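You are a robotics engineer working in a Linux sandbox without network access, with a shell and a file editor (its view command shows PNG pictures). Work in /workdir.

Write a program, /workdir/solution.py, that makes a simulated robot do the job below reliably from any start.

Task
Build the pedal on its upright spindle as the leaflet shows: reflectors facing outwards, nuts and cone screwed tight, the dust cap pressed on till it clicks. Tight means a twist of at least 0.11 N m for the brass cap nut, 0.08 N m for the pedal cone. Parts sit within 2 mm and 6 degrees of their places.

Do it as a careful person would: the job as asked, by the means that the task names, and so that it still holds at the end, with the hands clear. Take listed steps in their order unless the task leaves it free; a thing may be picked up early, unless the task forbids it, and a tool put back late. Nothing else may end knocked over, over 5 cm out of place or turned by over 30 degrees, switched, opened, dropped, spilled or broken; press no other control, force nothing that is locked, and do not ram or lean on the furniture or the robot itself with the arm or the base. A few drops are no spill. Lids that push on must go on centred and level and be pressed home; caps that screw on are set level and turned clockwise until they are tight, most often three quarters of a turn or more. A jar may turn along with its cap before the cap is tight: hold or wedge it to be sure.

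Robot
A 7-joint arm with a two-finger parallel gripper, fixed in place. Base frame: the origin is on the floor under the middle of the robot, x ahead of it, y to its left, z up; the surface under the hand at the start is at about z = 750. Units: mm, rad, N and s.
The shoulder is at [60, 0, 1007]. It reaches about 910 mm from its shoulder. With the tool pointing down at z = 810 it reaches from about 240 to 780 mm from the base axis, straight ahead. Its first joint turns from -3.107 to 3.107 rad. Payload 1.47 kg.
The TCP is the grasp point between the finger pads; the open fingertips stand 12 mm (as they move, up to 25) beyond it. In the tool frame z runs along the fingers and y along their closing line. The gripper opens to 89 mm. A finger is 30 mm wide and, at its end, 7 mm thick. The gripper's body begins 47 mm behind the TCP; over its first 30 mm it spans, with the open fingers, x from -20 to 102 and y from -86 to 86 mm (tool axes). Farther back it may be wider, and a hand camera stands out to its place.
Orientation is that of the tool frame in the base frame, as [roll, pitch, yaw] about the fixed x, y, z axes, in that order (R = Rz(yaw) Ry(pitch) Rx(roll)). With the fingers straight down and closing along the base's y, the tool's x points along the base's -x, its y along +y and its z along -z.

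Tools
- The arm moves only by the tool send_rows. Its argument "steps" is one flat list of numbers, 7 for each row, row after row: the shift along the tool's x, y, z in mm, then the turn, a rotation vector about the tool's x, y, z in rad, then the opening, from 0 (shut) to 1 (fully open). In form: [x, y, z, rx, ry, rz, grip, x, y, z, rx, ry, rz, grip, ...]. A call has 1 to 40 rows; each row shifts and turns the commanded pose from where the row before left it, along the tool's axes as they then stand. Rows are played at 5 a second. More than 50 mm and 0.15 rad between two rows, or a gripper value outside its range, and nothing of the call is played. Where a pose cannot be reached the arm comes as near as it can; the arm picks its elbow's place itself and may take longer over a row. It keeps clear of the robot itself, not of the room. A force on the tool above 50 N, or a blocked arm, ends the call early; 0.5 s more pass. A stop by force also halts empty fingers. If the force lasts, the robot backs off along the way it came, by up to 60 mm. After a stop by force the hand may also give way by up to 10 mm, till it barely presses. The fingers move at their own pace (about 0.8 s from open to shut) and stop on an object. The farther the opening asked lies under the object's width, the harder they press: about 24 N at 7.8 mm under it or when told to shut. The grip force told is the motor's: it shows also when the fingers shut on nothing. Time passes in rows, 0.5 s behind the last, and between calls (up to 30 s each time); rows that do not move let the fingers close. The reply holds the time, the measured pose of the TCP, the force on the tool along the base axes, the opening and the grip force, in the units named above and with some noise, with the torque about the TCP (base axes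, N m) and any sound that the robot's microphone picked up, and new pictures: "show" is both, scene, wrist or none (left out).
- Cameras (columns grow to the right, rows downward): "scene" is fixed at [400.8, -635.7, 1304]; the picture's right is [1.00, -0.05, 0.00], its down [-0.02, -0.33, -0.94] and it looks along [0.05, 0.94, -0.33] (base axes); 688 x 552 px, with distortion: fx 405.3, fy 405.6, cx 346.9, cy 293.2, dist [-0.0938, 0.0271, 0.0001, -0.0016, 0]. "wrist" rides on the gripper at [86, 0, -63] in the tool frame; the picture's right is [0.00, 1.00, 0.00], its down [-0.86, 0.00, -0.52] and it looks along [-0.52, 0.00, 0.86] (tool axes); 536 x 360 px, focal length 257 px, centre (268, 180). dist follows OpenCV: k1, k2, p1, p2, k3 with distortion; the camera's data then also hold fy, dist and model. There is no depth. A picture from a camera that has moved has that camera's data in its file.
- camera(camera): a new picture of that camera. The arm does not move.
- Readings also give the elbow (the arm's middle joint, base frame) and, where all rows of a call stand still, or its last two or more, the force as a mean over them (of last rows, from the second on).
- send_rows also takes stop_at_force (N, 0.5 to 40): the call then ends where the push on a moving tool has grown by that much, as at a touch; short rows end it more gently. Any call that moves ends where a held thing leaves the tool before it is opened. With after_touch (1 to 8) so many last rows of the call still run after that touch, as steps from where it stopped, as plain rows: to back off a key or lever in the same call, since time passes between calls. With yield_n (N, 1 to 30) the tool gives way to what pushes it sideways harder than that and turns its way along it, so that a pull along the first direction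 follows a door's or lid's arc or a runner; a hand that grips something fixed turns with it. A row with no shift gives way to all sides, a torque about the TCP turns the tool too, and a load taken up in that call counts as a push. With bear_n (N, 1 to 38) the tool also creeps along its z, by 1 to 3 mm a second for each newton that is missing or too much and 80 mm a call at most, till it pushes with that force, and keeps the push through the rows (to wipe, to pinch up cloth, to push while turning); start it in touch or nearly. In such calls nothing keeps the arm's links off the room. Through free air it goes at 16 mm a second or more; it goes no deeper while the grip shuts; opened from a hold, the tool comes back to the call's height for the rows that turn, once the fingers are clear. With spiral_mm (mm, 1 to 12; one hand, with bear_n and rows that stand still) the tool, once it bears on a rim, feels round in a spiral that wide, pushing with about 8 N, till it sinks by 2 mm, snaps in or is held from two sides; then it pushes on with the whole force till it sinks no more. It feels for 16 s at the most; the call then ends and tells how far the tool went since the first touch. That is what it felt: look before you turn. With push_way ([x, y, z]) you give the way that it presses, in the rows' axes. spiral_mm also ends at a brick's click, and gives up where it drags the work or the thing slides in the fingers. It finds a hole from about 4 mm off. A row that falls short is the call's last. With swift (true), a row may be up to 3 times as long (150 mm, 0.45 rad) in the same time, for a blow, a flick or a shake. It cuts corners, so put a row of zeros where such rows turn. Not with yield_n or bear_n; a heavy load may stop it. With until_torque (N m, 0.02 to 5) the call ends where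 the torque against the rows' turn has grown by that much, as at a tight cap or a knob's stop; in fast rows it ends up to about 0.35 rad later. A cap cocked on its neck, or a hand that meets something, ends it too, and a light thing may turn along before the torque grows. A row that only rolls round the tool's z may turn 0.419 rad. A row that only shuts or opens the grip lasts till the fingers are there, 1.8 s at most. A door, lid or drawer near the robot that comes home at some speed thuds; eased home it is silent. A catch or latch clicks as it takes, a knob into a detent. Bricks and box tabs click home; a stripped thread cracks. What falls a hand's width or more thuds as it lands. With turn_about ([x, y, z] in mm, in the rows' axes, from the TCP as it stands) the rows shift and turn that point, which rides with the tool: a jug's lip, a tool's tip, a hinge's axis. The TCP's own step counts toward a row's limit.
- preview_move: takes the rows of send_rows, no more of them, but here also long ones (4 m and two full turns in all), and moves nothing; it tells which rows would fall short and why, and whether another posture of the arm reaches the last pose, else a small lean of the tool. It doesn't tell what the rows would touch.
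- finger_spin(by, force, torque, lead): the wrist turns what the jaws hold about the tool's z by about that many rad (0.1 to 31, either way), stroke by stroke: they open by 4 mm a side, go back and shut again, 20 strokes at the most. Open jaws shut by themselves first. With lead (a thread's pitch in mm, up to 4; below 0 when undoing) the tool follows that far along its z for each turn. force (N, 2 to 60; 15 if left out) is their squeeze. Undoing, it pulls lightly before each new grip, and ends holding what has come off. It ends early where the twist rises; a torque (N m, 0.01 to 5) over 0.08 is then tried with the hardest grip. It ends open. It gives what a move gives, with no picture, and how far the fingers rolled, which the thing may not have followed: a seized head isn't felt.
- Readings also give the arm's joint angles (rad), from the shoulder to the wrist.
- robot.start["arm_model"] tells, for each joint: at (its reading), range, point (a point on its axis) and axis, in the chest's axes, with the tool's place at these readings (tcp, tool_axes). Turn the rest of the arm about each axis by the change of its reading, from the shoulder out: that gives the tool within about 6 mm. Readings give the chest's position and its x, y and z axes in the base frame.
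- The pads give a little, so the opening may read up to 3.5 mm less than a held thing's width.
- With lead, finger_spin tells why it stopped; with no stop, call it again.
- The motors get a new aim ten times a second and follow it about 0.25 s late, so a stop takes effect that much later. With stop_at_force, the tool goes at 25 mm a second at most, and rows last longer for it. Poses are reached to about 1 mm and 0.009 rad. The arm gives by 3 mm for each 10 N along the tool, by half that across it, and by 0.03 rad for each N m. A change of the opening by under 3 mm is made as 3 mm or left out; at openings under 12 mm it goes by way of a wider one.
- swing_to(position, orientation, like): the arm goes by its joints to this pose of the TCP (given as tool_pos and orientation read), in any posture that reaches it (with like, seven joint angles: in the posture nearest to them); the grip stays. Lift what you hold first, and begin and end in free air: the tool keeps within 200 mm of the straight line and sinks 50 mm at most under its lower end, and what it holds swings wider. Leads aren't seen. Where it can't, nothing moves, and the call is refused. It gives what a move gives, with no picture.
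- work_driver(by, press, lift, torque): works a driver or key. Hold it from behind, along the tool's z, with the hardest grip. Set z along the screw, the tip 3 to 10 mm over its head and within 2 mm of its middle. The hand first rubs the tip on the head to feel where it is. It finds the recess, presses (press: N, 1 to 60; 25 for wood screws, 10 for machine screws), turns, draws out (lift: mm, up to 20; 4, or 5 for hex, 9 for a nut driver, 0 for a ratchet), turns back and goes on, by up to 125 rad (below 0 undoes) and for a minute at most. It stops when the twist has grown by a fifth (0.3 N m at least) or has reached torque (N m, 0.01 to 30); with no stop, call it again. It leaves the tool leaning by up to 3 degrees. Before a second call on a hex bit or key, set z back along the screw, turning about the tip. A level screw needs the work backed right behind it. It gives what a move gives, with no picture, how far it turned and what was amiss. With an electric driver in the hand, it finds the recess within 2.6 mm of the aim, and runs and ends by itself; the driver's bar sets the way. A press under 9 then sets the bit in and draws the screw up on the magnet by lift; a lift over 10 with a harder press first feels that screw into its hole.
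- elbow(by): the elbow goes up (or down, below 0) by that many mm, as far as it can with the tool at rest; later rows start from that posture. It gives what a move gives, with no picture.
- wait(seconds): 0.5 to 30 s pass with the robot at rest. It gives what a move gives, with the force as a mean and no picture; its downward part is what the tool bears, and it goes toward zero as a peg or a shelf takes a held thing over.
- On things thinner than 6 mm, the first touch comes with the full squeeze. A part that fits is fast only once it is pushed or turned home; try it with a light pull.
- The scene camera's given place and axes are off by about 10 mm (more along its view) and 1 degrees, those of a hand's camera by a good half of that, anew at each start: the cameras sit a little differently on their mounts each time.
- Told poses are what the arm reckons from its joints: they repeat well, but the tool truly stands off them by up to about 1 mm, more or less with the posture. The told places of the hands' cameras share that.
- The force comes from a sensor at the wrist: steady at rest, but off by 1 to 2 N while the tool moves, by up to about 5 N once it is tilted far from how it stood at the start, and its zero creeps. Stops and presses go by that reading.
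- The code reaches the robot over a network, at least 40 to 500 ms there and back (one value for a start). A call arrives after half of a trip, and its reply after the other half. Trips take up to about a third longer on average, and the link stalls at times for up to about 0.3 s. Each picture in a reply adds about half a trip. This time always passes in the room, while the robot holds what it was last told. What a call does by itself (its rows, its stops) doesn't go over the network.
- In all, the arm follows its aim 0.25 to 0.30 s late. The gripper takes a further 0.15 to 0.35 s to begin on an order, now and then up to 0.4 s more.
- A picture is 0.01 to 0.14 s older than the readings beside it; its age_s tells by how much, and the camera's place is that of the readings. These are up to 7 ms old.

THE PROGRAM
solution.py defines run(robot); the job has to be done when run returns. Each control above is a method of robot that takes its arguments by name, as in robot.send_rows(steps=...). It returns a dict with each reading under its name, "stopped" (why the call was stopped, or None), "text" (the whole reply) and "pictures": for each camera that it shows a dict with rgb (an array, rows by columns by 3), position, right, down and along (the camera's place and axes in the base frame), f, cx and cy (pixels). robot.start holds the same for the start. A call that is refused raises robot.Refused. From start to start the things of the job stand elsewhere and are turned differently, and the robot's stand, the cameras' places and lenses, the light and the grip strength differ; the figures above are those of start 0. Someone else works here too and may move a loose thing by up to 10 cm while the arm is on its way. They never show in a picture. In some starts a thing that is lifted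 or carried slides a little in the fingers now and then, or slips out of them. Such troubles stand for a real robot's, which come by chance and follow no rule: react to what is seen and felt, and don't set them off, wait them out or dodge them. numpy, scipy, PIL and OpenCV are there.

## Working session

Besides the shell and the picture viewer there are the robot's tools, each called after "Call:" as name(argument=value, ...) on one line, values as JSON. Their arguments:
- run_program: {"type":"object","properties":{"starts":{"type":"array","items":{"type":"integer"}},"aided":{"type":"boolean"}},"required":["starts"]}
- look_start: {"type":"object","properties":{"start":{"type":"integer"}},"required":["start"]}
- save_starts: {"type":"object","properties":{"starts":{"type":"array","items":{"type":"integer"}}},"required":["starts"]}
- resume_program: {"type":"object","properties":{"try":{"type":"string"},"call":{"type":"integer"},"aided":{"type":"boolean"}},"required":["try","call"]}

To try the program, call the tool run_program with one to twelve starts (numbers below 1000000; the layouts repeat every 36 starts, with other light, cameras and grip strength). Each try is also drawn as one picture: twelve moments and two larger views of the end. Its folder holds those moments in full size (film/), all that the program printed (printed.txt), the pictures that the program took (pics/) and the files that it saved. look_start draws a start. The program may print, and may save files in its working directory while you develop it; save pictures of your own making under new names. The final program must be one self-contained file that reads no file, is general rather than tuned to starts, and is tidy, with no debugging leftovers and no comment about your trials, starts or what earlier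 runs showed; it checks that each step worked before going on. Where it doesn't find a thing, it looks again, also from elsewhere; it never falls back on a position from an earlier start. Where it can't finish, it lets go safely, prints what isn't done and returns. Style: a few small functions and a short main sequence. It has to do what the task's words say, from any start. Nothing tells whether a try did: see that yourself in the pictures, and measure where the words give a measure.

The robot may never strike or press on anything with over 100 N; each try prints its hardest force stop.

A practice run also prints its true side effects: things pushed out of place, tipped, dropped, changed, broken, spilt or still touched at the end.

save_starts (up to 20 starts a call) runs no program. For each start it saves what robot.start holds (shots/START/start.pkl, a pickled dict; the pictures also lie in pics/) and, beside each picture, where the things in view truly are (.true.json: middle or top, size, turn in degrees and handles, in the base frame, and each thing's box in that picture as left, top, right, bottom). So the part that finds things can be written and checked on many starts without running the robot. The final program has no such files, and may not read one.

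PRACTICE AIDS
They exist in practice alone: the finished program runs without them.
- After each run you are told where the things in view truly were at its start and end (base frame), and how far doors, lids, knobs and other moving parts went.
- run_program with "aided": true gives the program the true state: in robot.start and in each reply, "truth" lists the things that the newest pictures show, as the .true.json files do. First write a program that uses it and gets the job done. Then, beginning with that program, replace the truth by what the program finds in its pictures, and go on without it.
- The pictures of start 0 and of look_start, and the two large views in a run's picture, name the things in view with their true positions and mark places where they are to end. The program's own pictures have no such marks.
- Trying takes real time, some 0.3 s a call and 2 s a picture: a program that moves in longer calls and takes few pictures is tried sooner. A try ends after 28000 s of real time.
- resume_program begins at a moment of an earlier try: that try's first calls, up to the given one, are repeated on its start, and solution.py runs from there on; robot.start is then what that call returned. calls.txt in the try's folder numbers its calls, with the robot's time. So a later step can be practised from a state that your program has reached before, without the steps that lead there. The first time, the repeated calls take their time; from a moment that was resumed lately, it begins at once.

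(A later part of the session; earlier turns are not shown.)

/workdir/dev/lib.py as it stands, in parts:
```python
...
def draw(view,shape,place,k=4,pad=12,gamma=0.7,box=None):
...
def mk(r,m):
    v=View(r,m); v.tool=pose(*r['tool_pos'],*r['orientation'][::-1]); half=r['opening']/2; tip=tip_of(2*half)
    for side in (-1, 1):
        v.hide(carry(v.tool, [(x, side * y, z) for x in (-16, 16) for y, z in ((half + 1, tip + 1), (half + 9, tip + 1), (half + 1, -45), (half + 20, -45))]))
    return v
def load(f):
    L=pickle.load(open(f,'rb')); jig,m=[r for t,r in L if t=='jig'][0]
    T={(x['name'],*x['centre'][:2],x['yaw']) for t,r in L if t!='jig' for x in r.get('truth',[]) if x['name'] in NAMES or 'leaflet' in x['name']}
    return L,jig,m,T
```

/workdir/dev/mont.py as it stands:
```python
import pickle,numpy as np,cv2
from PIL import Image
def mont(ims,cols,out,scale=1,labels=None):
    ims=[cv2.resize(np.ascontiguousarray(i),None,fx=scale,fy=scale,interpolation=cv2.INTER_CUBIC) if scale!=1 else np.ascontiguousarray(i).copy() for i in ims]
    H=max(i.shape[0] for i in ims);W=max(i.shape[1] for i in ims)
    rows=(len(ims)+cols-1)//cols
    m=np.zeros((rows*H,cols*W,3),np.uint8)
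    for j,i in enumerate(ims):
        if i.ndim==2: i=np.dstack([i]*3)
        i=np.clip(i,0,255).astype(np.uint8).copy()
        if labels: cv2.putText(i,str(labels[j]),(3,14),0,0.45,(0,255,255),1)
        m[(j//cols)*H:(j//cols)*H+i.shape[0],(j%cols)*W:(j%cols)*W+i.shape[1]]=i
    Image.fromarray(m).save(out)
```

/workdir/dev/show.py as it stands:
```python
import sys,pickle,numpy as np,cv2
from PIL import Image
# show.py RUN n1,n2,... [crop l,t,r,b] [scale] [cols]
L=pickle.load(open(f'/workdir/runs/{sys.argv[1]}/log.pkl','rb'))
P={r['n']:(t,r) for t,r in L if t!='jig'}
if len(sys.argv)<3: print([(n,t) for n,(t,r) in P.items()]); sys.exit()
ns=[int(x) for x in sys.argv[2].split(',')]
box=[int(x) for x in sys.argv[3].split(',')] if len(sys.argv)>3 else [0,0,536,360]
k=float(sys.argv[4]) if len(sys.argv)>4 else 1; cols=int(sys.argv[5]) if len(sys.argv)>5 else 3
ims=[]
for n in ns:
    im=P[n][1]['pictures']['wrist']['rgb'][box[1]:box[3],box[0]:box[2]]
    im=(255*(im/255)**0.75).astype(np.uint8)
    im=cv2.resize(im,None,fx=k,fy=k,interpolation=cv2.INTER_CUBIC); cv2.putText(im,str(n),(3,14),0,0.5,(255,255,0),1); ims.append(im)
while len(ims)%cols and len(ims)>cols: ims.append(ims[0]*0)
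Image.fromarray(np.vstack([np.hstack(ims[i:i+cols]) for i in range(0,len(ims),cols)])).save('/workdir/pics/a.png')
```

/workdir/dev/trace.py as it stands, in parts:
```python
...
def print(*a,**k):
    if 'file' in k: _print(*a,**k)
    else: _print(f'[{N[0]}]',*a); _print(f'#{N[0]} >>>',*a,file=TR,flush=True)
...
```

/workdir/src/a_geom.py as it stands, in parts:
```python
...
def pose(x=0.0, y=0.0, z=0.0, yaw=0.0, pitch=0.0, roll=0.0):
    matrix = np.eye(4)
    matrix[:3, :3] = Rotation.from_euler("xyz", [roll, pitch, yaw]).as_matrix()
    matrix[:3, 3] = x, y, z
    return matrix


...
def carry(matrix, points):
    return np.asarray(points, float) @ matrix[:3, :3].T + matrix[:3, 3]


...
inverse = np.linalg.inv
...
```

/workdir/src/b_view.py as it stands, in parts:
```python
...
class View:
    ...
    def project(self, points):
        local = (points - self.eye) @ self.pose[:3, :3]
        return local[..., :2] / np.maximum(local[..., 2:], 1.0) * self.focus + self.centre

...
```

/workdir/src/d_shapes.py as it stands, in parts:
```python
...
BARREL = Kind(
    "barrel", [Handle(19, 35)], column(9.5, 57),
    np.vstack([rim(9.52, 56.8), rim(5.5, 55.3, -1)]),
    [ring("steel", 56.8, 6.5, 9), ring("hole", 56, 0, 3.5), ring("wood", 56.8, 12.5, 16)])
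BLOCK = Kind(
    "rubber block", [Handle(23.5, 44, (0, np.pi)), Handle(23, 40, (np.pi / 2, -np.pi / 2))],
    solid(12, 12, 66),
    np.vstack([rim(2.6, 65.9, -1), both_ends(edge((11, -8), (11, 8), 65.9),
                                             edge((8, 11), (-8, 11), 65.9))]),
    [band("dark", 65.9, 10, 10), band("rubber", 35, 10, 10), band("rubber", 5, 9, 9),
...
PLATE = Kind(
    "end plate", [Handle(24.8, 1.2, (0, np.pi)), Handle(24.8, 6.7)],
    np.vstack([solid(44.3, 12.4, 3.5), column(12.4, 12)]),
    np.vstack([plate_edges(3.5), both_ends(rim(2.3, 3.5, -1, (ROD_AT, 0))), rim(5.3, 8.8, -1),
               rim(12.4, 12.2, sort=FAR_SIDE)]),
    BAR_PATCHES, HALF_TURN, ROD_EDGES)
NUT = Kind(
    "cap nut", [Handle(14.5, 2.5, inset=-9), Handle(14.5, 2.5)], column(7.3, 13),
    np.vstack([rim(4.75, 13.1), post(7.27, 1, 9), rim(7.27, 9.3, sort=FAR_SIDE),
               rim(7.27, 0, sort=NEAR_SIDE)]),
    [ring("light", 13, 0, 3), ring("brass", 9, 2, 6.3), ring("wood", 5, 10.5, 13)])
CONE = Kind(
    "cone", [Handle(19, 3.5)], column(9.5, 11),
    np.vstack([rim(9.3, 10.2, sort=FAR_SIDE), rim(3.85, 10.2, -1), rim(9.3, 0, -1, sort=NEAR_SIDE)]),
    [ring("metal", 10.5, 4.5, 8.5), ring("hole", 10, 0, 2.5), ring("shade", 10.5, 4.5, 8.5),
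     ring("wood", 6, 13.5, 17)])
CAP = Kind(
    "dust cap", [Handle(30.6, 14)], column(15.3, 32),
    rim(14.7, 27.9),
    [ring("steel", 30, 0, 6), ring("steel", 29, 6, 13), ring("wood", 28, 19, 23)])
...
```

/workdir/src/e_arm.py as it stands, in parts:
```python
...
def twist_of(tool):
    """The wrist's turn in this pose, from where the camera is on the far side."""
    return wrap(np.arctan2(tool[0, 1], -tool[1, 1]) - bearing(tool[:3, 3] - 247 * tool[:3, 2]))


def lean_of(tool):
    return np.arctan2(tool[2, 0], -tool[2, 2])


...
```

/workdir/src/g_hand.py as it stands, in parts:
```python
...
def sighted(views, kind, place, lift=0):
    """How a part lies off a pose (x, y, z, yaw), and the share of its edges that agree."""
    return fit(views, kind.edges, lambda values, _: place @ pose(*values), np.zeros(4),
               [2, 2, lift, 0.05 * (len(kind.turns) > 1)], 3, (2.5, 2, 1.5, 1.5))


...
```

```bash
cd /workdir; grep -E '^(16[6-9]|17[0-3]|20[5-9]|21[0-4]|22[7-9]|23[0-3]|28[2-8]|30[6-9]|31[01]) ' runs/035_start6/trace.txt | cut -c1-215;  python3 dev/show.py 035_start6 169,206,227,229,284,288,306,308 138,100,398,360 1.4 4
```

```text
166 take<shift<clear_round_fixture 3 {'stop_at_force': 5} t372.1 r199 [-4.5 92.3 34.5] y-0.41 F [0.3 0.3 0.4] Tz 0.0 w 39.2 0.0 
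167 look<take<shift 2 {'show': 'wrist'} t373.5 r200 [-4.  92.2 31.6] y-0.41 F [0.3 0.3 0.3] Tz 0.0 w 39.2 0.2 
168 grip<take<shift 3  t375.9 r202 [-4.  92.3 31.6] y-0.41 F [0.2 0.5 0.4] Tz 0.0 w 25.1 26.5 
169 look<take<shift 2 {'show': 'wrist'} t377.2 r203 [-4.  92.3 31.6] y-0.41 F [0.4 0.4 0.5] Tz 0.0 w 25.1 25.9 
170 take<shift<clear_round_fixture 3  t379.0 r205 [ -4.5  93.  121.5] y-0.41 F [ 0.7  0.3 -0.5] Tz 0.0 w 25.1 25.7 
171 take<shift<clear_round_fixture 2  t380.5 r206 [ -4.3  92.1 182. ] y-0.41 F [0.3 0.3 0.4] Tz -0.01 w 15.1 0.0 stopped in row 2: the held thing left the tool; the commanded pose is 
172 grip<let_go<persist 3  t382.1 r207 [ -4.3  92.1 182. ] y-0.41 F [0.1 0.3 0.4] Tz -0.01 w 15.1 0.1 
173 let_go<persist<run 1  t383.2 r207 [ -4.3  92.1 182. ] y-0.41 F [0.1 0.4 0.4] Tz -0.02 w 15.1 0.0 
205 grip<take<shift 3  t459.1 r249 [119.9 -42.3  30.9] y-1.32 F [0.  0.8 0.2] Tz 0.02 w 18.1 25.0 
206 look<take<shift 2 {'show': 'wrist'} t460.5 r250 [119.9 -42.3  30.9] y-1.32 F [0.  0.8 0.1] Tz 0.02 w 18.1 25.4 
207 take<shift<clear_round_fixture 3  t462.3 r251 [119.8 -42.2 120.3] y-1.32 F [ 0.5  0.7 -0.1] Tz 0.0 w 18.1 25.8 
208 take<shift<clear_round_fixture 2  t463.6 r252 [120.6 -42.3 180.5] y-1.32 F [ 0.3  0.9 -0.6] Tz 0.01 w 18.1 25.1 
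209 travel<set_down<shift 1  t464.9 r253 [110.4 -42.2 180.4] y-1.32 F [-0.1  0.7 -0.6] Tz 0.01 w 18.1 25.8 
210 travel<set_down<shift 6  t467.1 r255 [  47.2 -175.1  181.3] y-0.53 F [0.3 0.8 0.1] Tz -0.01 w 18.1 25.4 
211 set_down<shift<clear_round_fixture 2  t468.4 r256 [  47.1 -175.6  121.4] y-0.53 F [ 0.2  0.8 -0.1] Tz -0.02 w 18.1 24.6 
212 set_down<shift<clear_round_fixture 2  t469.8 r257 [  45.9 -175.3   50.4] y-0.53 F [ 0.2  0.7 -0.1] Tz -0.01 w 18.1 25.3 
213 lower<set_down<shift 18 {'stop_at_force': 3} t473.4 r259 [  46.6 -175.3   36.7] y-0.53 F [0.1 0.6 0.5] Tz 0.0 w 18.1 25.0 stopped in row 13: the force on the tool changed by as much as was ask
214 grip<let_go<set_down 3  t475.3 r260 [  46.6 -175.3   36.7] y-0.53 F [0.1 0.6 0.3] Tz -0.01 w 33.2 0.1 
227 look<take<shift 2 {'show': 'wrist'} t509.2 r276 [-15.   88.1  33.9] y-1.00 F [0.  0.6 0.1] Tz 0.0 w 39.2 0.2 
228 grip<take<shift 3  t511.6 r277 [-14.7  88.6  35.5] y-1.00 F [0.8 0.6 2.8] Tz 0.01 w 25.1 26.0 
229 look<take<shift 2 {'show': 'wrist'} t512.9 r279 [-14.8  88.6  35.5] y-1.00 F [0.6 0.5 2.7] Tz 0.0 w 25.1 26.0 
230 take<shift<clear_round_fixture 3  t514.8 r281 [-15.2  88.9 124.4] y-1.00 F [ 0.2  0.6 -0.1] Tz 0.01 w 25.1 25.9 
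231 take<shift<clear_round_fixture 2  t516.1 r282 [-15.7  88.7 184.4] y-1.00 F [ 0.2  0.8 -0.6] Tz 0.01 w 25.1 25.5 
232 travel<set_down<shift 11  t519.3 r285 [-44.  366.7 185.3] y0.48 F [0.1 0.8 0. ] Tz 0.03 w 15.1 0.0 heard: thud | stopped in row 11: the held thing left the tool; the commanded pose is
233 grip<let_go<persist 3  t520.9 r286 [-44.3 366.8 185.2] y0.48 F [0.1 0.6 0.1] Tz 0.02 w 15.1 0.1 
282 look<take<fetch 2 {'show': 'wrist'} t643.3 r350 [ 63.7 306.   59.9] y0.52 F [-0.1  0.6  0.4] Tz 0.0 w 32.7 0.0 
283 grip<take<fetch 3  t645.7 r351 [ 63.7 306.   60. ] y0.52 F [-0.2  0.7  0.4] Tz 0.0 w 18.9 27.1 
284 look<take<fetch 2 {'show': 'wrist'} t647.0 r352 [ 63.7 306.   60. ] y0.52 F [-0.1  0.7  0.4] Tz 0.0 w 18.9 27.2 
285 take<fetch<put_on 3  t648.9 r354 [ 63.1 305.9 149.8] y0.52 F [ 0.   0.5 -0.3] Tz 0.01 w 18.9 27.1 
286 take<fetch<put_on 2  t650.2 r355 [ 62.9 305.6 209.6] y0.52 F [-0.2  0.4 -0.3] Tz -0.01 w 18.9 27.3 
287 travel<bring<put_on 15  t654.2 r357 [  0.4  -1.4 209.5] y-1.57 F [-0.4  0.6 -0.3] Tz -0.01 w 18.9 27.2 
288 look<bring<put_on 2 {'show': 'wrist'} t655.6 r358 [  0.6  -1.4 209.5] y-1.57 F [-0.3  0.6 -0.1] Tz 0.0 w 18.9 27.8 
306 look<take<fetch 2 {'show': 'wrist'} t701.0 r380 [-79.2 150.   59.9] y0.26 F [-0.2  0.7  0.3] Tz 0.01 w 32.7 0.0 
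307 grip<take<fetch 3  t703.6 r381 [-79.2 150.1  59.9] y0.26 F [-0.2  0.8  0.4] Tz 0.0 w 18.9 22.8 
308 look<take<fetch 2 {'show': 'wrist'} t705.0 r383 [-79.2 150.1  59.9] y0.26 F [-0.2  0.7  0.4] Tz 0.01 w 18.9 22.9 
309 take<fetch<put_on 3  t706.8 r384 [-79.1 149.8 150.5] y0.26 F [0.  0.5 0.2] Tz -0.01 w 17.6 0.8 heard: thud
310 take<fetch<put_on 2  t707.9 r384 [-79.2 149.9 157.9] y0.26 F [-0.1  0.6  0.3] Tz -0.01 w 9.7 0.1 stopped in row 1: the held thing left the tool; the commanded pose is 
311 grip<let_go<persist 3  t709.4 r385 [-79.2 149.9 157.8] y0.26 F [0.  0.7 0.5] Tz 0.0 w 9.7 0.1 
```

View /workdir/pics/a.png

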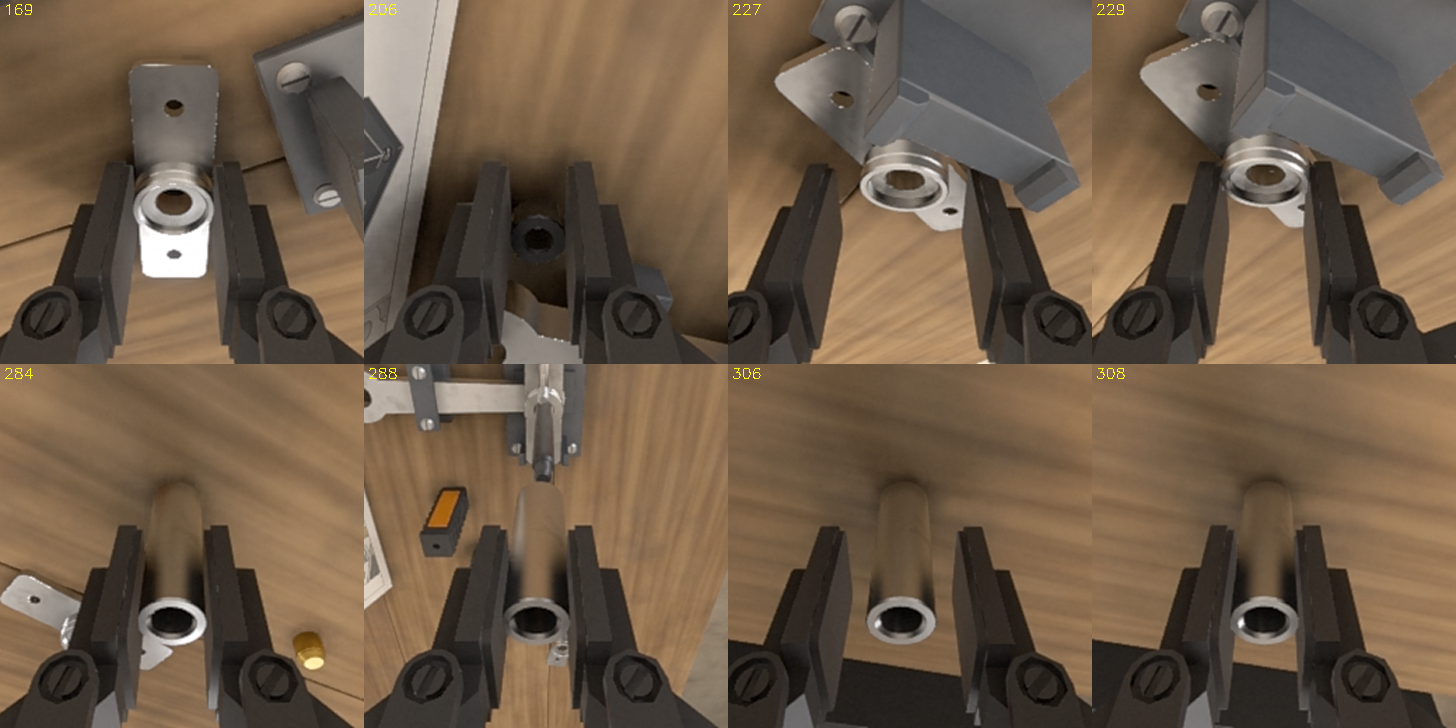

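```bash
cd /workdir && cat > /tmp/t.py <<'E'
exec(open('/workdir/dev/lib.py').read())
from PIL import Image
def pic(run,n):
    L=pickle.load(open(f'/workdir/runs/{run}/log.pkl','rb')); jig,m=[r for t,r in L if t=='jig'][0]
    return mk([r for t,r in L if t!='jig' and r['n']==n][0],m),jig
ims=[]
for run,n,kind,h in (('035_start6',284,BARREL,(0,0,60)),('035_start6',288,BARREL,(0,0,60)),('023_start6',265,BLOCK,(0,0,70)),('023_start6',269,BLOCK,(0,0,70)),('024_start6',341,PLATE,(0,0,27.5)),('025_start6',375,NUT,(9,0,28.3)),('033_start6',642,CONE,(0,0,29.8)),('034_start6',700,CAP,(0,0,39.7))):
    v,jig=pic(run,n); P=v.tool@pose(*h,0,0,np.pi)
    off,share=sighted([v],kind,P); print(kind.name,off,share)
    c=v.project(carry(P@pose(*off),[0,0,kind.edges[:,2].max()*(1 if kind in(BARREL,BLOCK,CAP) else .5)])).astype(int); r=45 if kind in (BLOCK,CAP,PLATE) else 30
    im=draw(v,kind.edges,P@pose(*off),k=6,box=(c[0]-r,c[1]-r,c[0]+r,c[1]+r),gamma=.6)
    ims.append(cv2.resize(im,(360,360),interpolation=cv2.INTER_AREA))
Image.fromarray(np.vstack([np.hstack(ims[:4]),np.hstack(ims[4:])])).save('/workdir/pics/a.png')
E
python3 /tmp/t.py
```

```text
barrel [-0.726  0.505  0.     0.   ] 0.6290322580645161
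barrel [-2.6    0.672  0.     0.   ] 0.49206349206349204
rubber block [ 0.14  -0.027  0.     0.006] 0.9024390243902439
rubber block [-1.652  0.485  0.    -0.004] 0.8636363636363636
end plate [-0.839 -0.02   0.    -0.007] 0.6646706586826348
cap nut [-0.614  0.716  0.     0.   ] 0.7301587301587301
cone [-0.045  0.934  0.     0.   ] 0.6666666666666666
dust cap [0.462 0.698 0.    0.   ] 0.8928571428571429
```

View /workdir/pics/a.png

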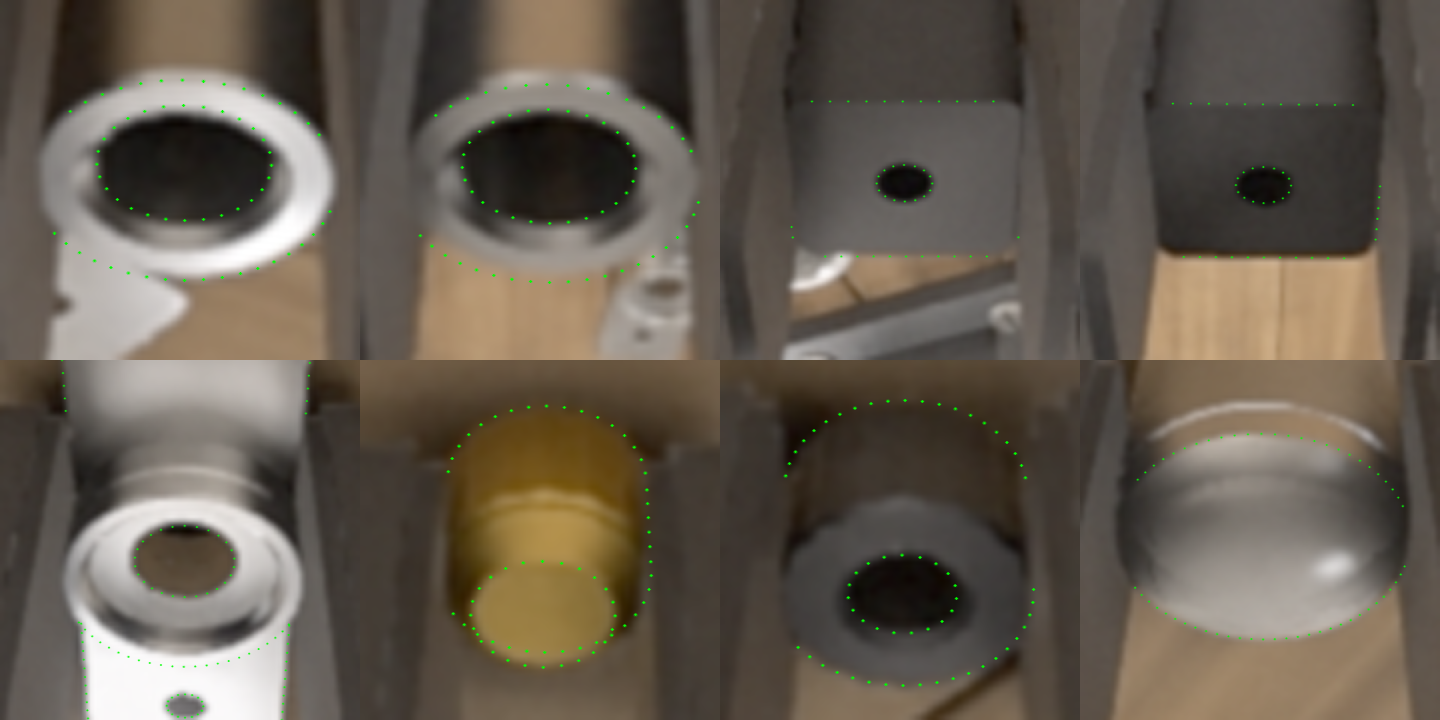

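```bash
cd /workdir && cat > /tmp/t.py <<'E'
exec(open('/workdir/dev/lib.py').read())
from PIL import Image
def pic(run,n):
    L=pickle.load(open(f'/workdir/runs/{run}/log.pkl','rb')); jig,m=[r for t,r in L if t=='jig'][0]
    return mk([r for t,r in L if t!='jig' and r['n']==n][0],m),jig
rows=[]
for run,ns in (('035_start6',(282,284,288,306,308)),('023_start6',(263,265,269,274,276))):
    ims=[]
    for n in ns:
        v,j=pic(run,n); print(n,(inverse(v.tool)@v.told)[:3,3],Rotation.from_matrix((inverse(v.tool)@v.told)[:3,:3]).as_rotvec())
        ims.append(cv2.resize((255*(v.rgb[160:320,235:290]/255)**.6).astype(np.uint8),None,fx=4,fy=4,interpolation=cv2.INTER_CUBIC))
    im=np.hstack(ims); im[::40,::3]=(0,255,0); rows.append(im[::1])
Image.fromarray(np.vstack(rows)).resize((880,1024)).save('/workdir/pics/a.png')
E
python3 /tmp/t.py
```

```text
282 [ 86.543  -0.301 -63.1  ] [-0.425 -0.424  1.526]
284 [ 86.543  -0.301 -63.1  ] [-0.424 -0.424  1.526]
288 [ 85.578  -0.12  -63.271] [-0.424 -0.427  1.527]
306 [ 86.891  -0.145 -63.014] [-0.424 -0.424  1.527]
308 [ 86.769  -0.075 -63.114] [-0.424 -0.425  1.526]
263 [ 86.838   0.256 -63.04 ] [-0.425 -0.424  1.529]
265 [ 86.796   0.165 -63.04 ] [-0.425 -0.423  1.529]
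269 [ 85.773  -0.115 -63.329] [-0.426 -0.428  1.527]
274 [ 85.978  -0.308 -62.928] [-0.427 -0.428  1.528]
276 [ 85.875  -0.211 -63.028] [-0.426 -0.428  1.527]
```

View /workdir/pics/a.png

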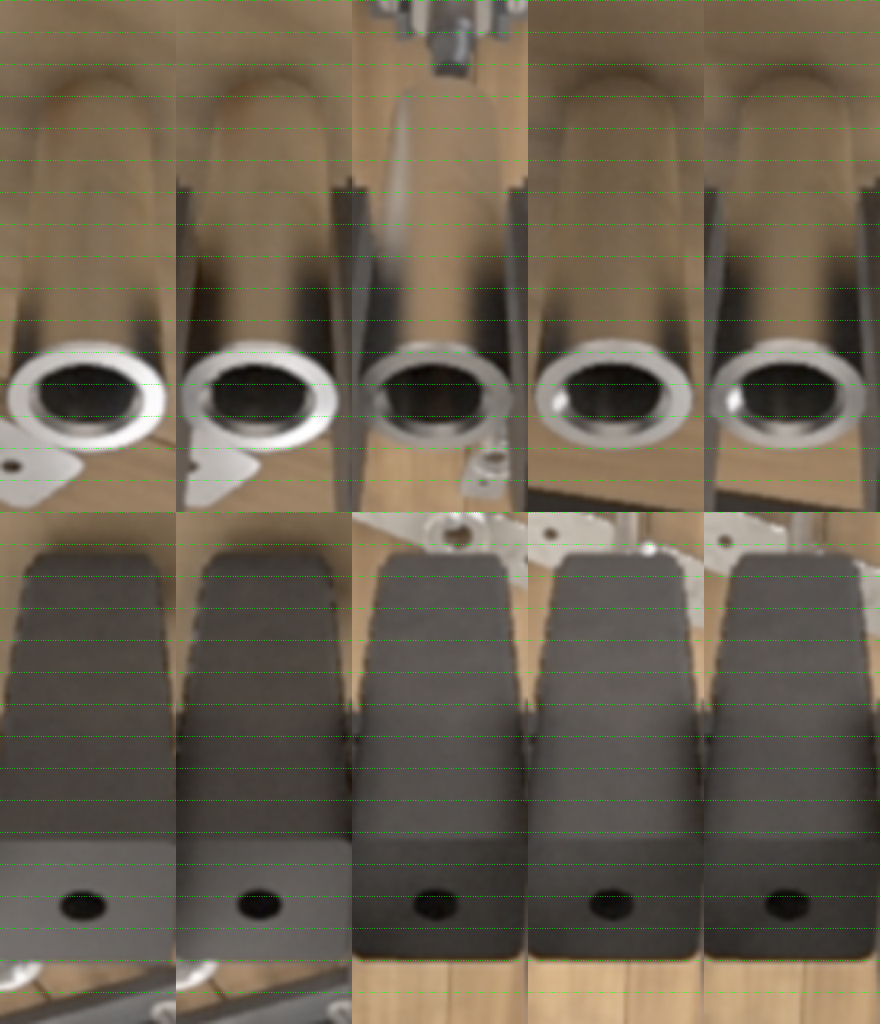

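```bash
cd /workdir && cat > /tmp/t.py <<'E'
exec(open('/workdir/dev/lib.py').read())
for run in ('017_start6','016_start146','016_start159'):
    L=pickle.load(open(f'/workdir/runs/{run}/log.pkl','rb'))
    R=[r for t,r in L if t!='jig' and 'wrist' in r['pictures']]
    T=[pose(*r['tool_pos'],*r['orientation'][::-1]) for r in R]; C=[]
    for r in R:
        p=r['pictures']['wrist']; c=np.eye(4); c[:3,:3]=Rotation.from_matrix(np.array([p['right'],p['down'],p['along']]).T).as_matrix(); c[:3,3]=p['position']; C.append(c)
    D=np.array([inverse(t)@c for t,c in zip(T,C)]); rot=Rotation.from_matrix(D[:,:3,:3]); m=rot.mean()
    dr=(rot*m.inv()).as_rotvec(); dp=D[:,:3,3]-D[:,:3,3].mean(0)
    print(run,len(R),'mean',D[:,:3,3].mean(0),m.as_matrix().round(4).tolist(),'sd',dp.std(0),dr.std(0)*1000)
    # world-frame errors
    wp=np.array([t[:3,:3]@d for t,d in zip(T,dp)]); wr=np.array([t[:3,:3]@d for t,d in zip(T,dr)])
    A=np.c_[dr,np.ones(len(dr))]; co=np.linalg.lstsq(A,dp,rcond=None)[0]; print(' dp~dr',co[:3].round(0).tolist(),'res',(dp-A@co).std(0))
    if run[2]=='7':
        for t,a,b in list(zip(T,wp,wr))[1:22]: print('  ',t[:3,3].round(),round(twist_of(t),1),round(lean_of(t),1),a.round(1),(b*1000).round(1))
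print(R[0]['pictures']['wrist']['right'],R[0]['pictures']['wrist']['position'],R[0]['orientation'])
E
python3 /tmp/t.py
```

```text
017_start6 49 mean [ 86.254  -0.116 -63.033] [[0.0016, -0.8561, -0.5168], [1.0, 0.0015, 0.0005], [0.0003, -0.5168, 0.8561]] sd [0.398 0.421 0.134] [1.186 1.292 0.745]
 dp~dr [[-88.0, -197.0, 25.0], [225.0, -139.0, 4.0], [-68.0, 57.0, -44.0]] res [0.246 0.317 0.127]
   [ 440.  -77. 1060.] -0.0 -0.0 [0.2 0.2 0. ] [ 1.4 -0.9 -0.2]
   [441. -78. 935.] 1.0 0.3 [ 0.2  0.3 -0.1] [ 2.  -0.4  1.8]
   [ 441.  -77. 1020.] 1.6 0.0 [ 0.3  0.6 -0. ] [ 0.6 -0.7  0.6]
   [441. -77. 925.] 1.6 0.0 [ 0.5  0.5 -0. ] [ 0.2 -1.9  0.7]
   [440. -78. 925.] 0.0 0.0 [ 0.4  0.4 -0.1] [ 0.7 -0.2 -0.2]
   [440. -78. 945.] -0.6 -0.4 [0.4 0.3 0.1] [ 0.8 -0.9  0.7]
   [440. -78. 925.] -1.6 0.0 [ 0.3  0.7 -0.1] [ 0.7 -1.1 -1.1]
   [ 441.  -77. 1020.] -1.6 0.0 [ 0.2  0.5 -0. ] [ 1.  -1.6  0.3]
   [ 614.  261. 1088.] -0.5 0.2 [0.2 0.5 0. ] [ 0.4 -1.5 -0.8]
   [ 446.  300. 1017.] -0.7 0.3 [0.3 0.3 0.1] [ 1.5 -1.8 -0. ]
   [ 457.  110. 1018.] -0.3 0.3 [0.4 0.3 0.2] [ 0.6 -1.8 -0.6]
   [ 457.  -79. 1017.] 0.2 0.3 [0.4 0.3 0.3] [ 1.2 -0.7 -1.1]
   [ 459. -269. 1018.] 0.7 0.3 [0.1 0.1 0.1] [ 1.5 -1.1 -1.2]
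   [ 449. -459. 1018.] 1.0 0.3 [ 0.2  0.2 -0. ] [-0.7 -0.4  0.1]
   [ 550. -419. 1076.] 0.8 0.4 [ 0.4  0.4 -0.1] [0.4 0.3 0.6]
   [ 340. -417.  926.] 2.1 -0.0 [ 0.4  0.4 -0. ] [ 0.7 -0.7  0.4]
   [ 339. -417.  926.] 0.0 -0.0 [ 0.1  0.6 -0.1] [ 0.2 -2.1 -1.1]
   [ 339. -416.  925.] -2.1 -0.0 [0.4 0.5 0.1] [-0.7 -0.6 -0.1]
   [461. 124. 925.] -2.1 -0.0 [0.3 0.6 0. ] [ 1.8 -0.2  0.4]
   [460. 123. 925.] -0.0 -0.0 [ 0.1  0.7 -0.1] [-0.8 -1.5  1.2]
   [460. 123. 925.] 2.1 0.0 [ 0.2  0.7 -0. ] [ 1.1 -2.1  1. ]
016_start146 38 mean [ 86.128  -0.213 -63.053] [[-0.0, -0.8562, -0.5167], [1.0, 0.0001, -0.0001], [0.0001, -0.5167, 0.8562]] sd [0.528 0.466 0.14 ] [1.146 0.96  0.618]
 dp~dr [[-345.0, 97.0, -17.0], [-24.0, -325.0, 5.0], [-19.0, 41.0, -39.0]] res [0.36  0.292 0.137]
016_start159 38 mean [ 86.2    -0.204 -63.059] [[0.0007, -0.856, -0.5171], [1.0, 0.0005, 0.0004], [-0.0001, -0.5171, 0.856]] sd [0.449 0.296 0.148] [0.768 0.781 0.612]
 dp~dr [[217.0, -128.0, 46.0], [96.0, 112.0, -90.0], [75.0, -0.0, -39.0]] res [0.41  0.264 0.125]
[ 0.481 -0.877  0.001] [ 570.7  279.9 1170.6] [3.14, -0.251, 0.503]
```

```bash
cd /workdir && ls && wc -l src/*.py && cat build.sh && cat src/a_geom.py src/b_view.py src/c_edges.py
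```

```text
build.sh
dev
lay.py
pics
runs
shots
solution.py
src
start0
   58 src/a_geom.py
  112 src/b_view.py
  125 src/c_edges.py
  124 src/d_shapes.py
  191 src/e_arm.py
  209 src/f_bench.py
  172 src/g_hand.py
  206 src/h_fit.py
 1197 total
#!/bin/sh
cd /workdir; cat src/[a-y]_*.py "$@" > solution.py
"""Builds the rubber-block pedal on its upright spindle, guided by the wrist camera.

Lengths are in mm and angles in rad. A pose is a 4 x 4 matrix. Heights of shapes count from
their foot. The fixture's frame has its origin on the bench under the spindle, its x along the
crank toward the leaflet and its y along the pedal.
"""
import re
from dataclasses import dataclass

import cv2
import numpy as np
from scipy.spatial.transform import Rotation

BENCH = 750.0


# ---------------------------------------------------------------- poses

def pose(x=0.0, y=0.0, z=0.0, yaw=0.0, pitch=0.0, roll=0.0):
    matrix = np.eye(4)
    matrix[:3, :3] = Rotation.from_euler("xyz", [roll, pitch, yaw]).as_matrix()
    matrix[:3, 3] = x, y, z
    return matrix


def tool_pose(point, yaw, lean=0.0):
    """The tool pointing down, its camera toward yaw and its fingers leaning that way."""
    return pose(*point, yaw, -lean, np.pi)


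def raised(matrix, by):
    return pose(z=by) @ matrix


def spun(matrix, axis, by):
    """A pose turned anticlockwise about an upright axis through a point."""
    return pose(*axis[:2], 0, by) @ pose(*-axis[:2]) @ matrix


def carry(matrix, points):
    return np.asarray(points, float) @ matrix[:3, :3].T + matrix[:3, 3]


def heading(matrix):
    return np.arctan2(matrix[1, 0], matrix[0, 0])


def wrap(angle):
    return (angle + np.pi) % (2 * np.pi) - np.pi


def ramp(value, low, high):
    return np.clip((value - low) / (high - low), 0, 1)


inverse = np.linalg.inv
norm = np.linalg.norm


# ---------------------------------------------------------------- pictures

class View:
    """A wrist picture. The mount (a shift and a turn) corrects the camera's told pose."""

    def __init__(self, reply, mount):
        picture = reply["pictures"]["wrist"]
        self.told = np.eye(4)
        axes = np.array([picture["right"], picture["down"], picture["along"]]).T
        self.told[:3, :3] = Rotation.from_matrix(axes).as_matrix()
        self.told[:3, 3] = picture["position"]
        self.focus = picture["f"]
        self.centre = np.array([picture["cx"], picture["cy"]]) - 0.5
        self.rgb = cv2.GaussianBlur(picture["rgb"].astype(np.float32), (0, 0), 0.6)
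        self.tone = np.log(self.rgb + 25)
        self.maps = materials(self.rgb)
        self.clear = np.ones(self.rgb.shape[:2], np.float32)
        self.bare = self.clear.copy()
        self.remount(mount)

    def remount(self, mount):
        self.pose = self.told @ pose(*mount[:6])
        self.eye = self.pose[:3, 3]

    def project(self, points):
        local = (points - self.eye) @ self.pose[:3, :3]
        return local[..., :2] / np.maximum(local[..., 2:], 1.0) * self.focus + self.centre

    def hide(self, body, behind=False):
        """Marks what a convex body covers as unseen, or as no bare bench if it stands behind."""
        hull = cv2.convexHull(np.clip(self.project(body), -9999, 9999).astype(np.int32))
        for mask in (self.bare,) if behind else (self.bare, self.clear):
            cv2.fillConvexPoly(mask, hull, 0.0)


def sample(image, pixels):
    pixels = np.clip(pixels, -9999, 9999).astype(np.float32)
    return cv2.remap(image, pixels[..., 0], pixels[..., 1], cv2.INTER_LINEAR)


def materials(rgb):
    """How much each pixel looks like each material, judged against the bench's wood."""
    red, green, blue = np.log(rgb + 6).transpose(2, 0, 1)
    warm, yellow = red - green, green - blue
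    wood = (warm + yellow > 0.45) & (warm > 0.12) & (green > 3.8)
    if wood.sum() < 100:
        wood[:] = True
    warm, yellow, light = (m - np.median(m[wood]) for m in (warm, yellow, green))
    grey = ramp(-warm - yellow, 0.1, 0.3)
    dim = ramp(-light, 0.2, 0.55)
    orange = ramp(warm, 0.1, 0.25) * ramp(yellow, 0.05, 0.2)
    brass = ramp(yellow - warm, 0.08, 0.25) * (1 - orange)
    dark = np.maximum(grey * dim, ramp(-light, 0.9, 1.3))
    maps = dict(steel=grey * (1 - dim), dark=dark, brass=brass, orange=orange, metal=grey,
                rubber=np.maximum(dark, orange), hole=ramp(-light, 0.3, 0.9), light=ramp(light, -0.45, -0.05),
                shade=ramp(-light, -0.2, 0.3),
                wood=1 - np.maximum.reduce([grey, dark, brass, orange]))
    return {name: image.astype(np.float32) for name, image in maps.items()}


def plan_of(views, material, points):
    """The views' mean of a material at these points; nearer views count for more."""
    total, weight = 0.0, 1e-9
    for view in views:
        pixels = view.project(points)
        share = sample(view.bare, pixels) * (100 / norm(points - view.eye, axis=-1)) ** 3
        total = total + share * sample(view.maps[material], pixels)
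        weight = weight + share
    return np.where(weight > 1e-6, total / weight, 0.3).astype(np.float32)


def match(views, patches, centre, half_x, half_y, cell, yaws):
    """Scores a pattern of material patches all over a rectangle of the bench round a pose.

    Returns the scores and poses of the peaks, the best first.
    """
    border = max(size for _, _, size, _ in patches)
    x, y = np.meshgrid(*(np.arange(-half - border, half + border, cell) for half in (half_x, half_y)))
    plans = [plan_of(views, material, carry(centre, np.dstack([x, y, np.full(x.shape, z)])))
             for material, z, _, _ in patches]
    best, best_yaw = np.zeros(x.shape, np.float32), np.zeros(x.shape)
    for yaw in yaws:
        means = []
        for plan, (_, _, size, inside) in zip(plans, patches):
            line = np.arange(-round(size / cell), round(size / cell) + 1) * cell
            a, b = np.meshgrid(line, line)
            mask = inside(a * np.cos(yaw) + b * np.sin(yaw), b * np.cos(yaw) - a * np.sin(yaw))
            means.append(cv2.filter2D(plan, -1, mask.astype(np.float32) / mask.sum()))
        score = 1 / np.mean(1 / np.maximum(means, 0.01), axis=0)
        best_yaw[score > best] = yaw
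        best = np.maximum(best, score)
    best[(abs(x) > half_x) | (abs(y) > half_y)] = 0
    peaks = (best == cv2.dilate(best, np.ones((2 * round(8 / cell) + 1,) * 2))) & (best > 0.35)
    found = [(score, centre @ pose(a, b, 0, yaw)) for score, a, b, yaw
             in zip(best[peaks], x[peaks], y[peaks], best_yaw[peaks])]
    return sorted(found, key=lambda item: -item[0])


def ring(material, z, inner, outer, at=0.0):
    """A patch: a ring, or a pair of rings at either side."""
    return (material, z, abs(at) + outer,
            lambda x, y: abs(np.hypot(abs(x) - at, y) - (outer + inner) / 2) <= (outer - inner) / 2)


def band(material, z, half_x, half_y, width=np.inf, at=0.0):
    """A patch: a rectangle, or a band of that width along its inside."""
    def inside(x, y):
        depth = np.minimum(half_x - abs(x - at), half_y - abs(y))
        return (depth >= 0) & (depth <= width)
    return material, z, np.hypot(half_x + abs(at), half_y), inside


# ---------------------------------------------------------------- fitting edges
# A shape is an array of edge points: x, y, z, outward x, outward y, sort, shade. Shade is 1
# where the inside is the brighter side, -1 where it is the darker, 0 where that varies.

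ALWAYS, FAR_SIDE, UPRIGHT, NEAR_SIDE = range(4)


def rim(radius, z, shade=0, at=(0, 0), sort=ALWAYS):
    turn = np.linspace(0, 2 * np.pi, max(16, round(5 * radius)), endpoint=False)
    return np.array([[at[0] + radius * c, at[1] + radius * s, z, c, s, sort, shade]
                     for c, s in zip(np.cos(turn), np.sin(turn))])


def edge(start, end, z, shade=0, sort=ALWAYS):
    """A straight edge with the inside on its left."""
    along = np.subtract(end, start)
    out = along[1] / norm(along), -along[0] / norm(along)
    return np.array([[*point, z, *out, sort, shade]
                     for point in np.linspace(start, end, round(norm(along) / 1.5))])


def post(radius, low, high, shade=0, at=(0, 0)):
    """The two outlines of an upright cylinder."""
    return np.array([[*at, z, side * radius, 0, UPRIGHT, shade]
                     for z in np.arange(low, high, 1.5) for side in (-1, 1)])


def both_ends(*shapes):
    """The shapes together with their copies after half a turn."""
    shape = np.vstack(shapes)
    return np.vstack([shape, shape * [-1, -1, 1, -1, -1, 1, 1]])


def outline(view, shape, place):
    """Where a placed shape's edge points fall in a view, their normals, and which show."""
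    points, out, sort = shape[:, :3].copy(), shape[:, 3:5].copy(), shape[:, 5]
    to_eye = carry(inverse(place), view.eye)[:2] - points[:, :2]
    distance = norm(to_eye, axis=1, keepdims=True)
    to_eye /= distance
    along = np.c_[-out[:, 1], out[:, 0], np.zeros(len(out))]
    up = sort == UPRIGHT
    radius = out[up, :1]
    slant = np.minimum(abs(radius) / distance[up], 1)
    out[up] = (np.sign(radius) * np.sqrt(1 - slant ** 2) * to_eye[up, ::-1] * [-1, 1]
               + slant * to_eye[up])
    points[up, :2] += out[up] * abs(radius)
    along[up] = 0, 0, 1
    pixels, ahead, outside = (view.project(carry(place, points + 0.2 * shift))
                              for shift in (0, along, np.c_[out, np.zeros(len(out))]))
    normal = (ahead - pixels)[:, ::-1] * [-1, 1]
    normal *= np.sign(((outside - pixels) * normal).sum(1, keepdims=True))
    normal /= norm(normal, axis=1, keepdims=True) + 1e-9
    shows = sort != np.where((out * to_eye).sum(1) < 0, NEAR_SIDE, FAR_SIDE)
    return pixels, normal, shows & (sample(view.clear, pixels[None])[0] > 0.99)


def contrast(view, pixels, normal, shade, offsets):
    """The strength of an edge across each point, at these offsets along its normal."""
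    spots = pixels[:, None] + offsets[None, :, None] * normal[:, None]
    step = sample(view.tone, spots - 0.5 * normal[:, None]) - sample(
        view.tone, spots + 0.5 * normal[:, None])
    return norm(step, axis=2) * (step.sum(2) * shade[:, None] >= 0)


def snap(view, shape, place, reach):
    """Finds the picture's edge within reach of each edge point of the shape."""
    pixels, normal, shows = outline(view, shape, place)
    offsets = np.arange(-reach, reach + 0.1, 0.25)
    strength = contrast(view, pixels, normal, shape[:, 6], offsets)
    peak = np.zeros(strength.shape, bool)
    peak[:, 1:-1] = (strength[:, 1:-1] >= strength[:, :-2]) & (strength[:, 1:-1] > strength[:, 2:])
    best = np.argmax(peak * strength * np.exp(-0.7 * (offsets / reach) ** 2), axis=1)
    rows = np.arange(len(best))
    weight = ramp(strength[rows, best], 0.04, 0.2) * peak[rows, best] * shows
    near = np.maximum(strength - 0.7 * strength[rows, best, None], 0)
    near *= abs(offsets - offsets[best, None]) <= 1
    offset = (near * offsets).sum(1) / (near.sum(1) + 1e-9)
    return pixels + offset[:, None] * normal, normal, weight, shows


def nudge(view, shape, place, span):
    """The level shift of a placed shape, within span, that lays it best on a view's edges."""
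    line = np.linspace(-span, span, 21)
    shifts = np.array([(x, y, 0) for x in line for y in line])
    pixels, normal, shows = outline(view, shape, place)
    points = carry(place, shape[:, :3])
    spots = pixels + view.project(points + shifts[:, None]) - view.project(points)
    step = sample(view.tone, spots - normal) - sample(view.tone, spots + normal)
    strength = np.minimum(norm(step, axis=2), 0.6) * (step.sum(2) * shape[:, 6] >= 0)
    return pose(*shifts[np.argmax(strength @ shows)]) @ place


def fit(views, shape, place, start, spread, span=0, reaches=(3.5, 2.5, 1.5, 1.5)):
    """Tunes the values behind place(values, view) till the shape lies on the pictures' edges.

    Spread tells how far each value is expected to be off, span how far off each view may show
    the shape at first. Returns the values, and the share of the edge points that agree with them.
    """
    start, spread = np.array(start, float), np.array(spread, float)
    scaled = np.zeros(len(start))

    def misfit(scaled):
        values = start + scaled * spread
        return np.concatenate([
            ((outline(view, shape, place(values, view))[0] - found) * normal).sum(1)
            for view, (found, normal, _, _) in zip(views, marks)])

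    for reach in reaches:
        marks = []
        for view in views:
            guess = place(start + scaled * spread, view)
            marks.append(snap(view, shape, nudge(view, shape, guess, span) if span else guess, reach))
        weight = np.concatenate([mark[2] for mark in marks])
        error = misfit(scaled)
        slope = np.array([(misfit(scaled + 1e-3 * unit) - error) / 1e-3
                          for unit in np.eye(len(start))]).T
        change = np.zeros(len(start))
        for scale in np.geomspace(reach + span, 0.25 * reach, 8):
            trust = weight / (1 + ((error + slope @ change) / scale) ** 2)
            change = -np.linalg.solve(slope.T * trust @ slope + np.eye(len(start)),
                                      slope.T @ (trust * error) + scaled)
        scaled, span = scaled + change, 0
    agree = (weight > 0.3) & (abs(misfit(scaled)) < 0.7)
    return start + scaled * spread, agree.sum() / max(sum(mark[3].sum() for mark in marks), 12)
```

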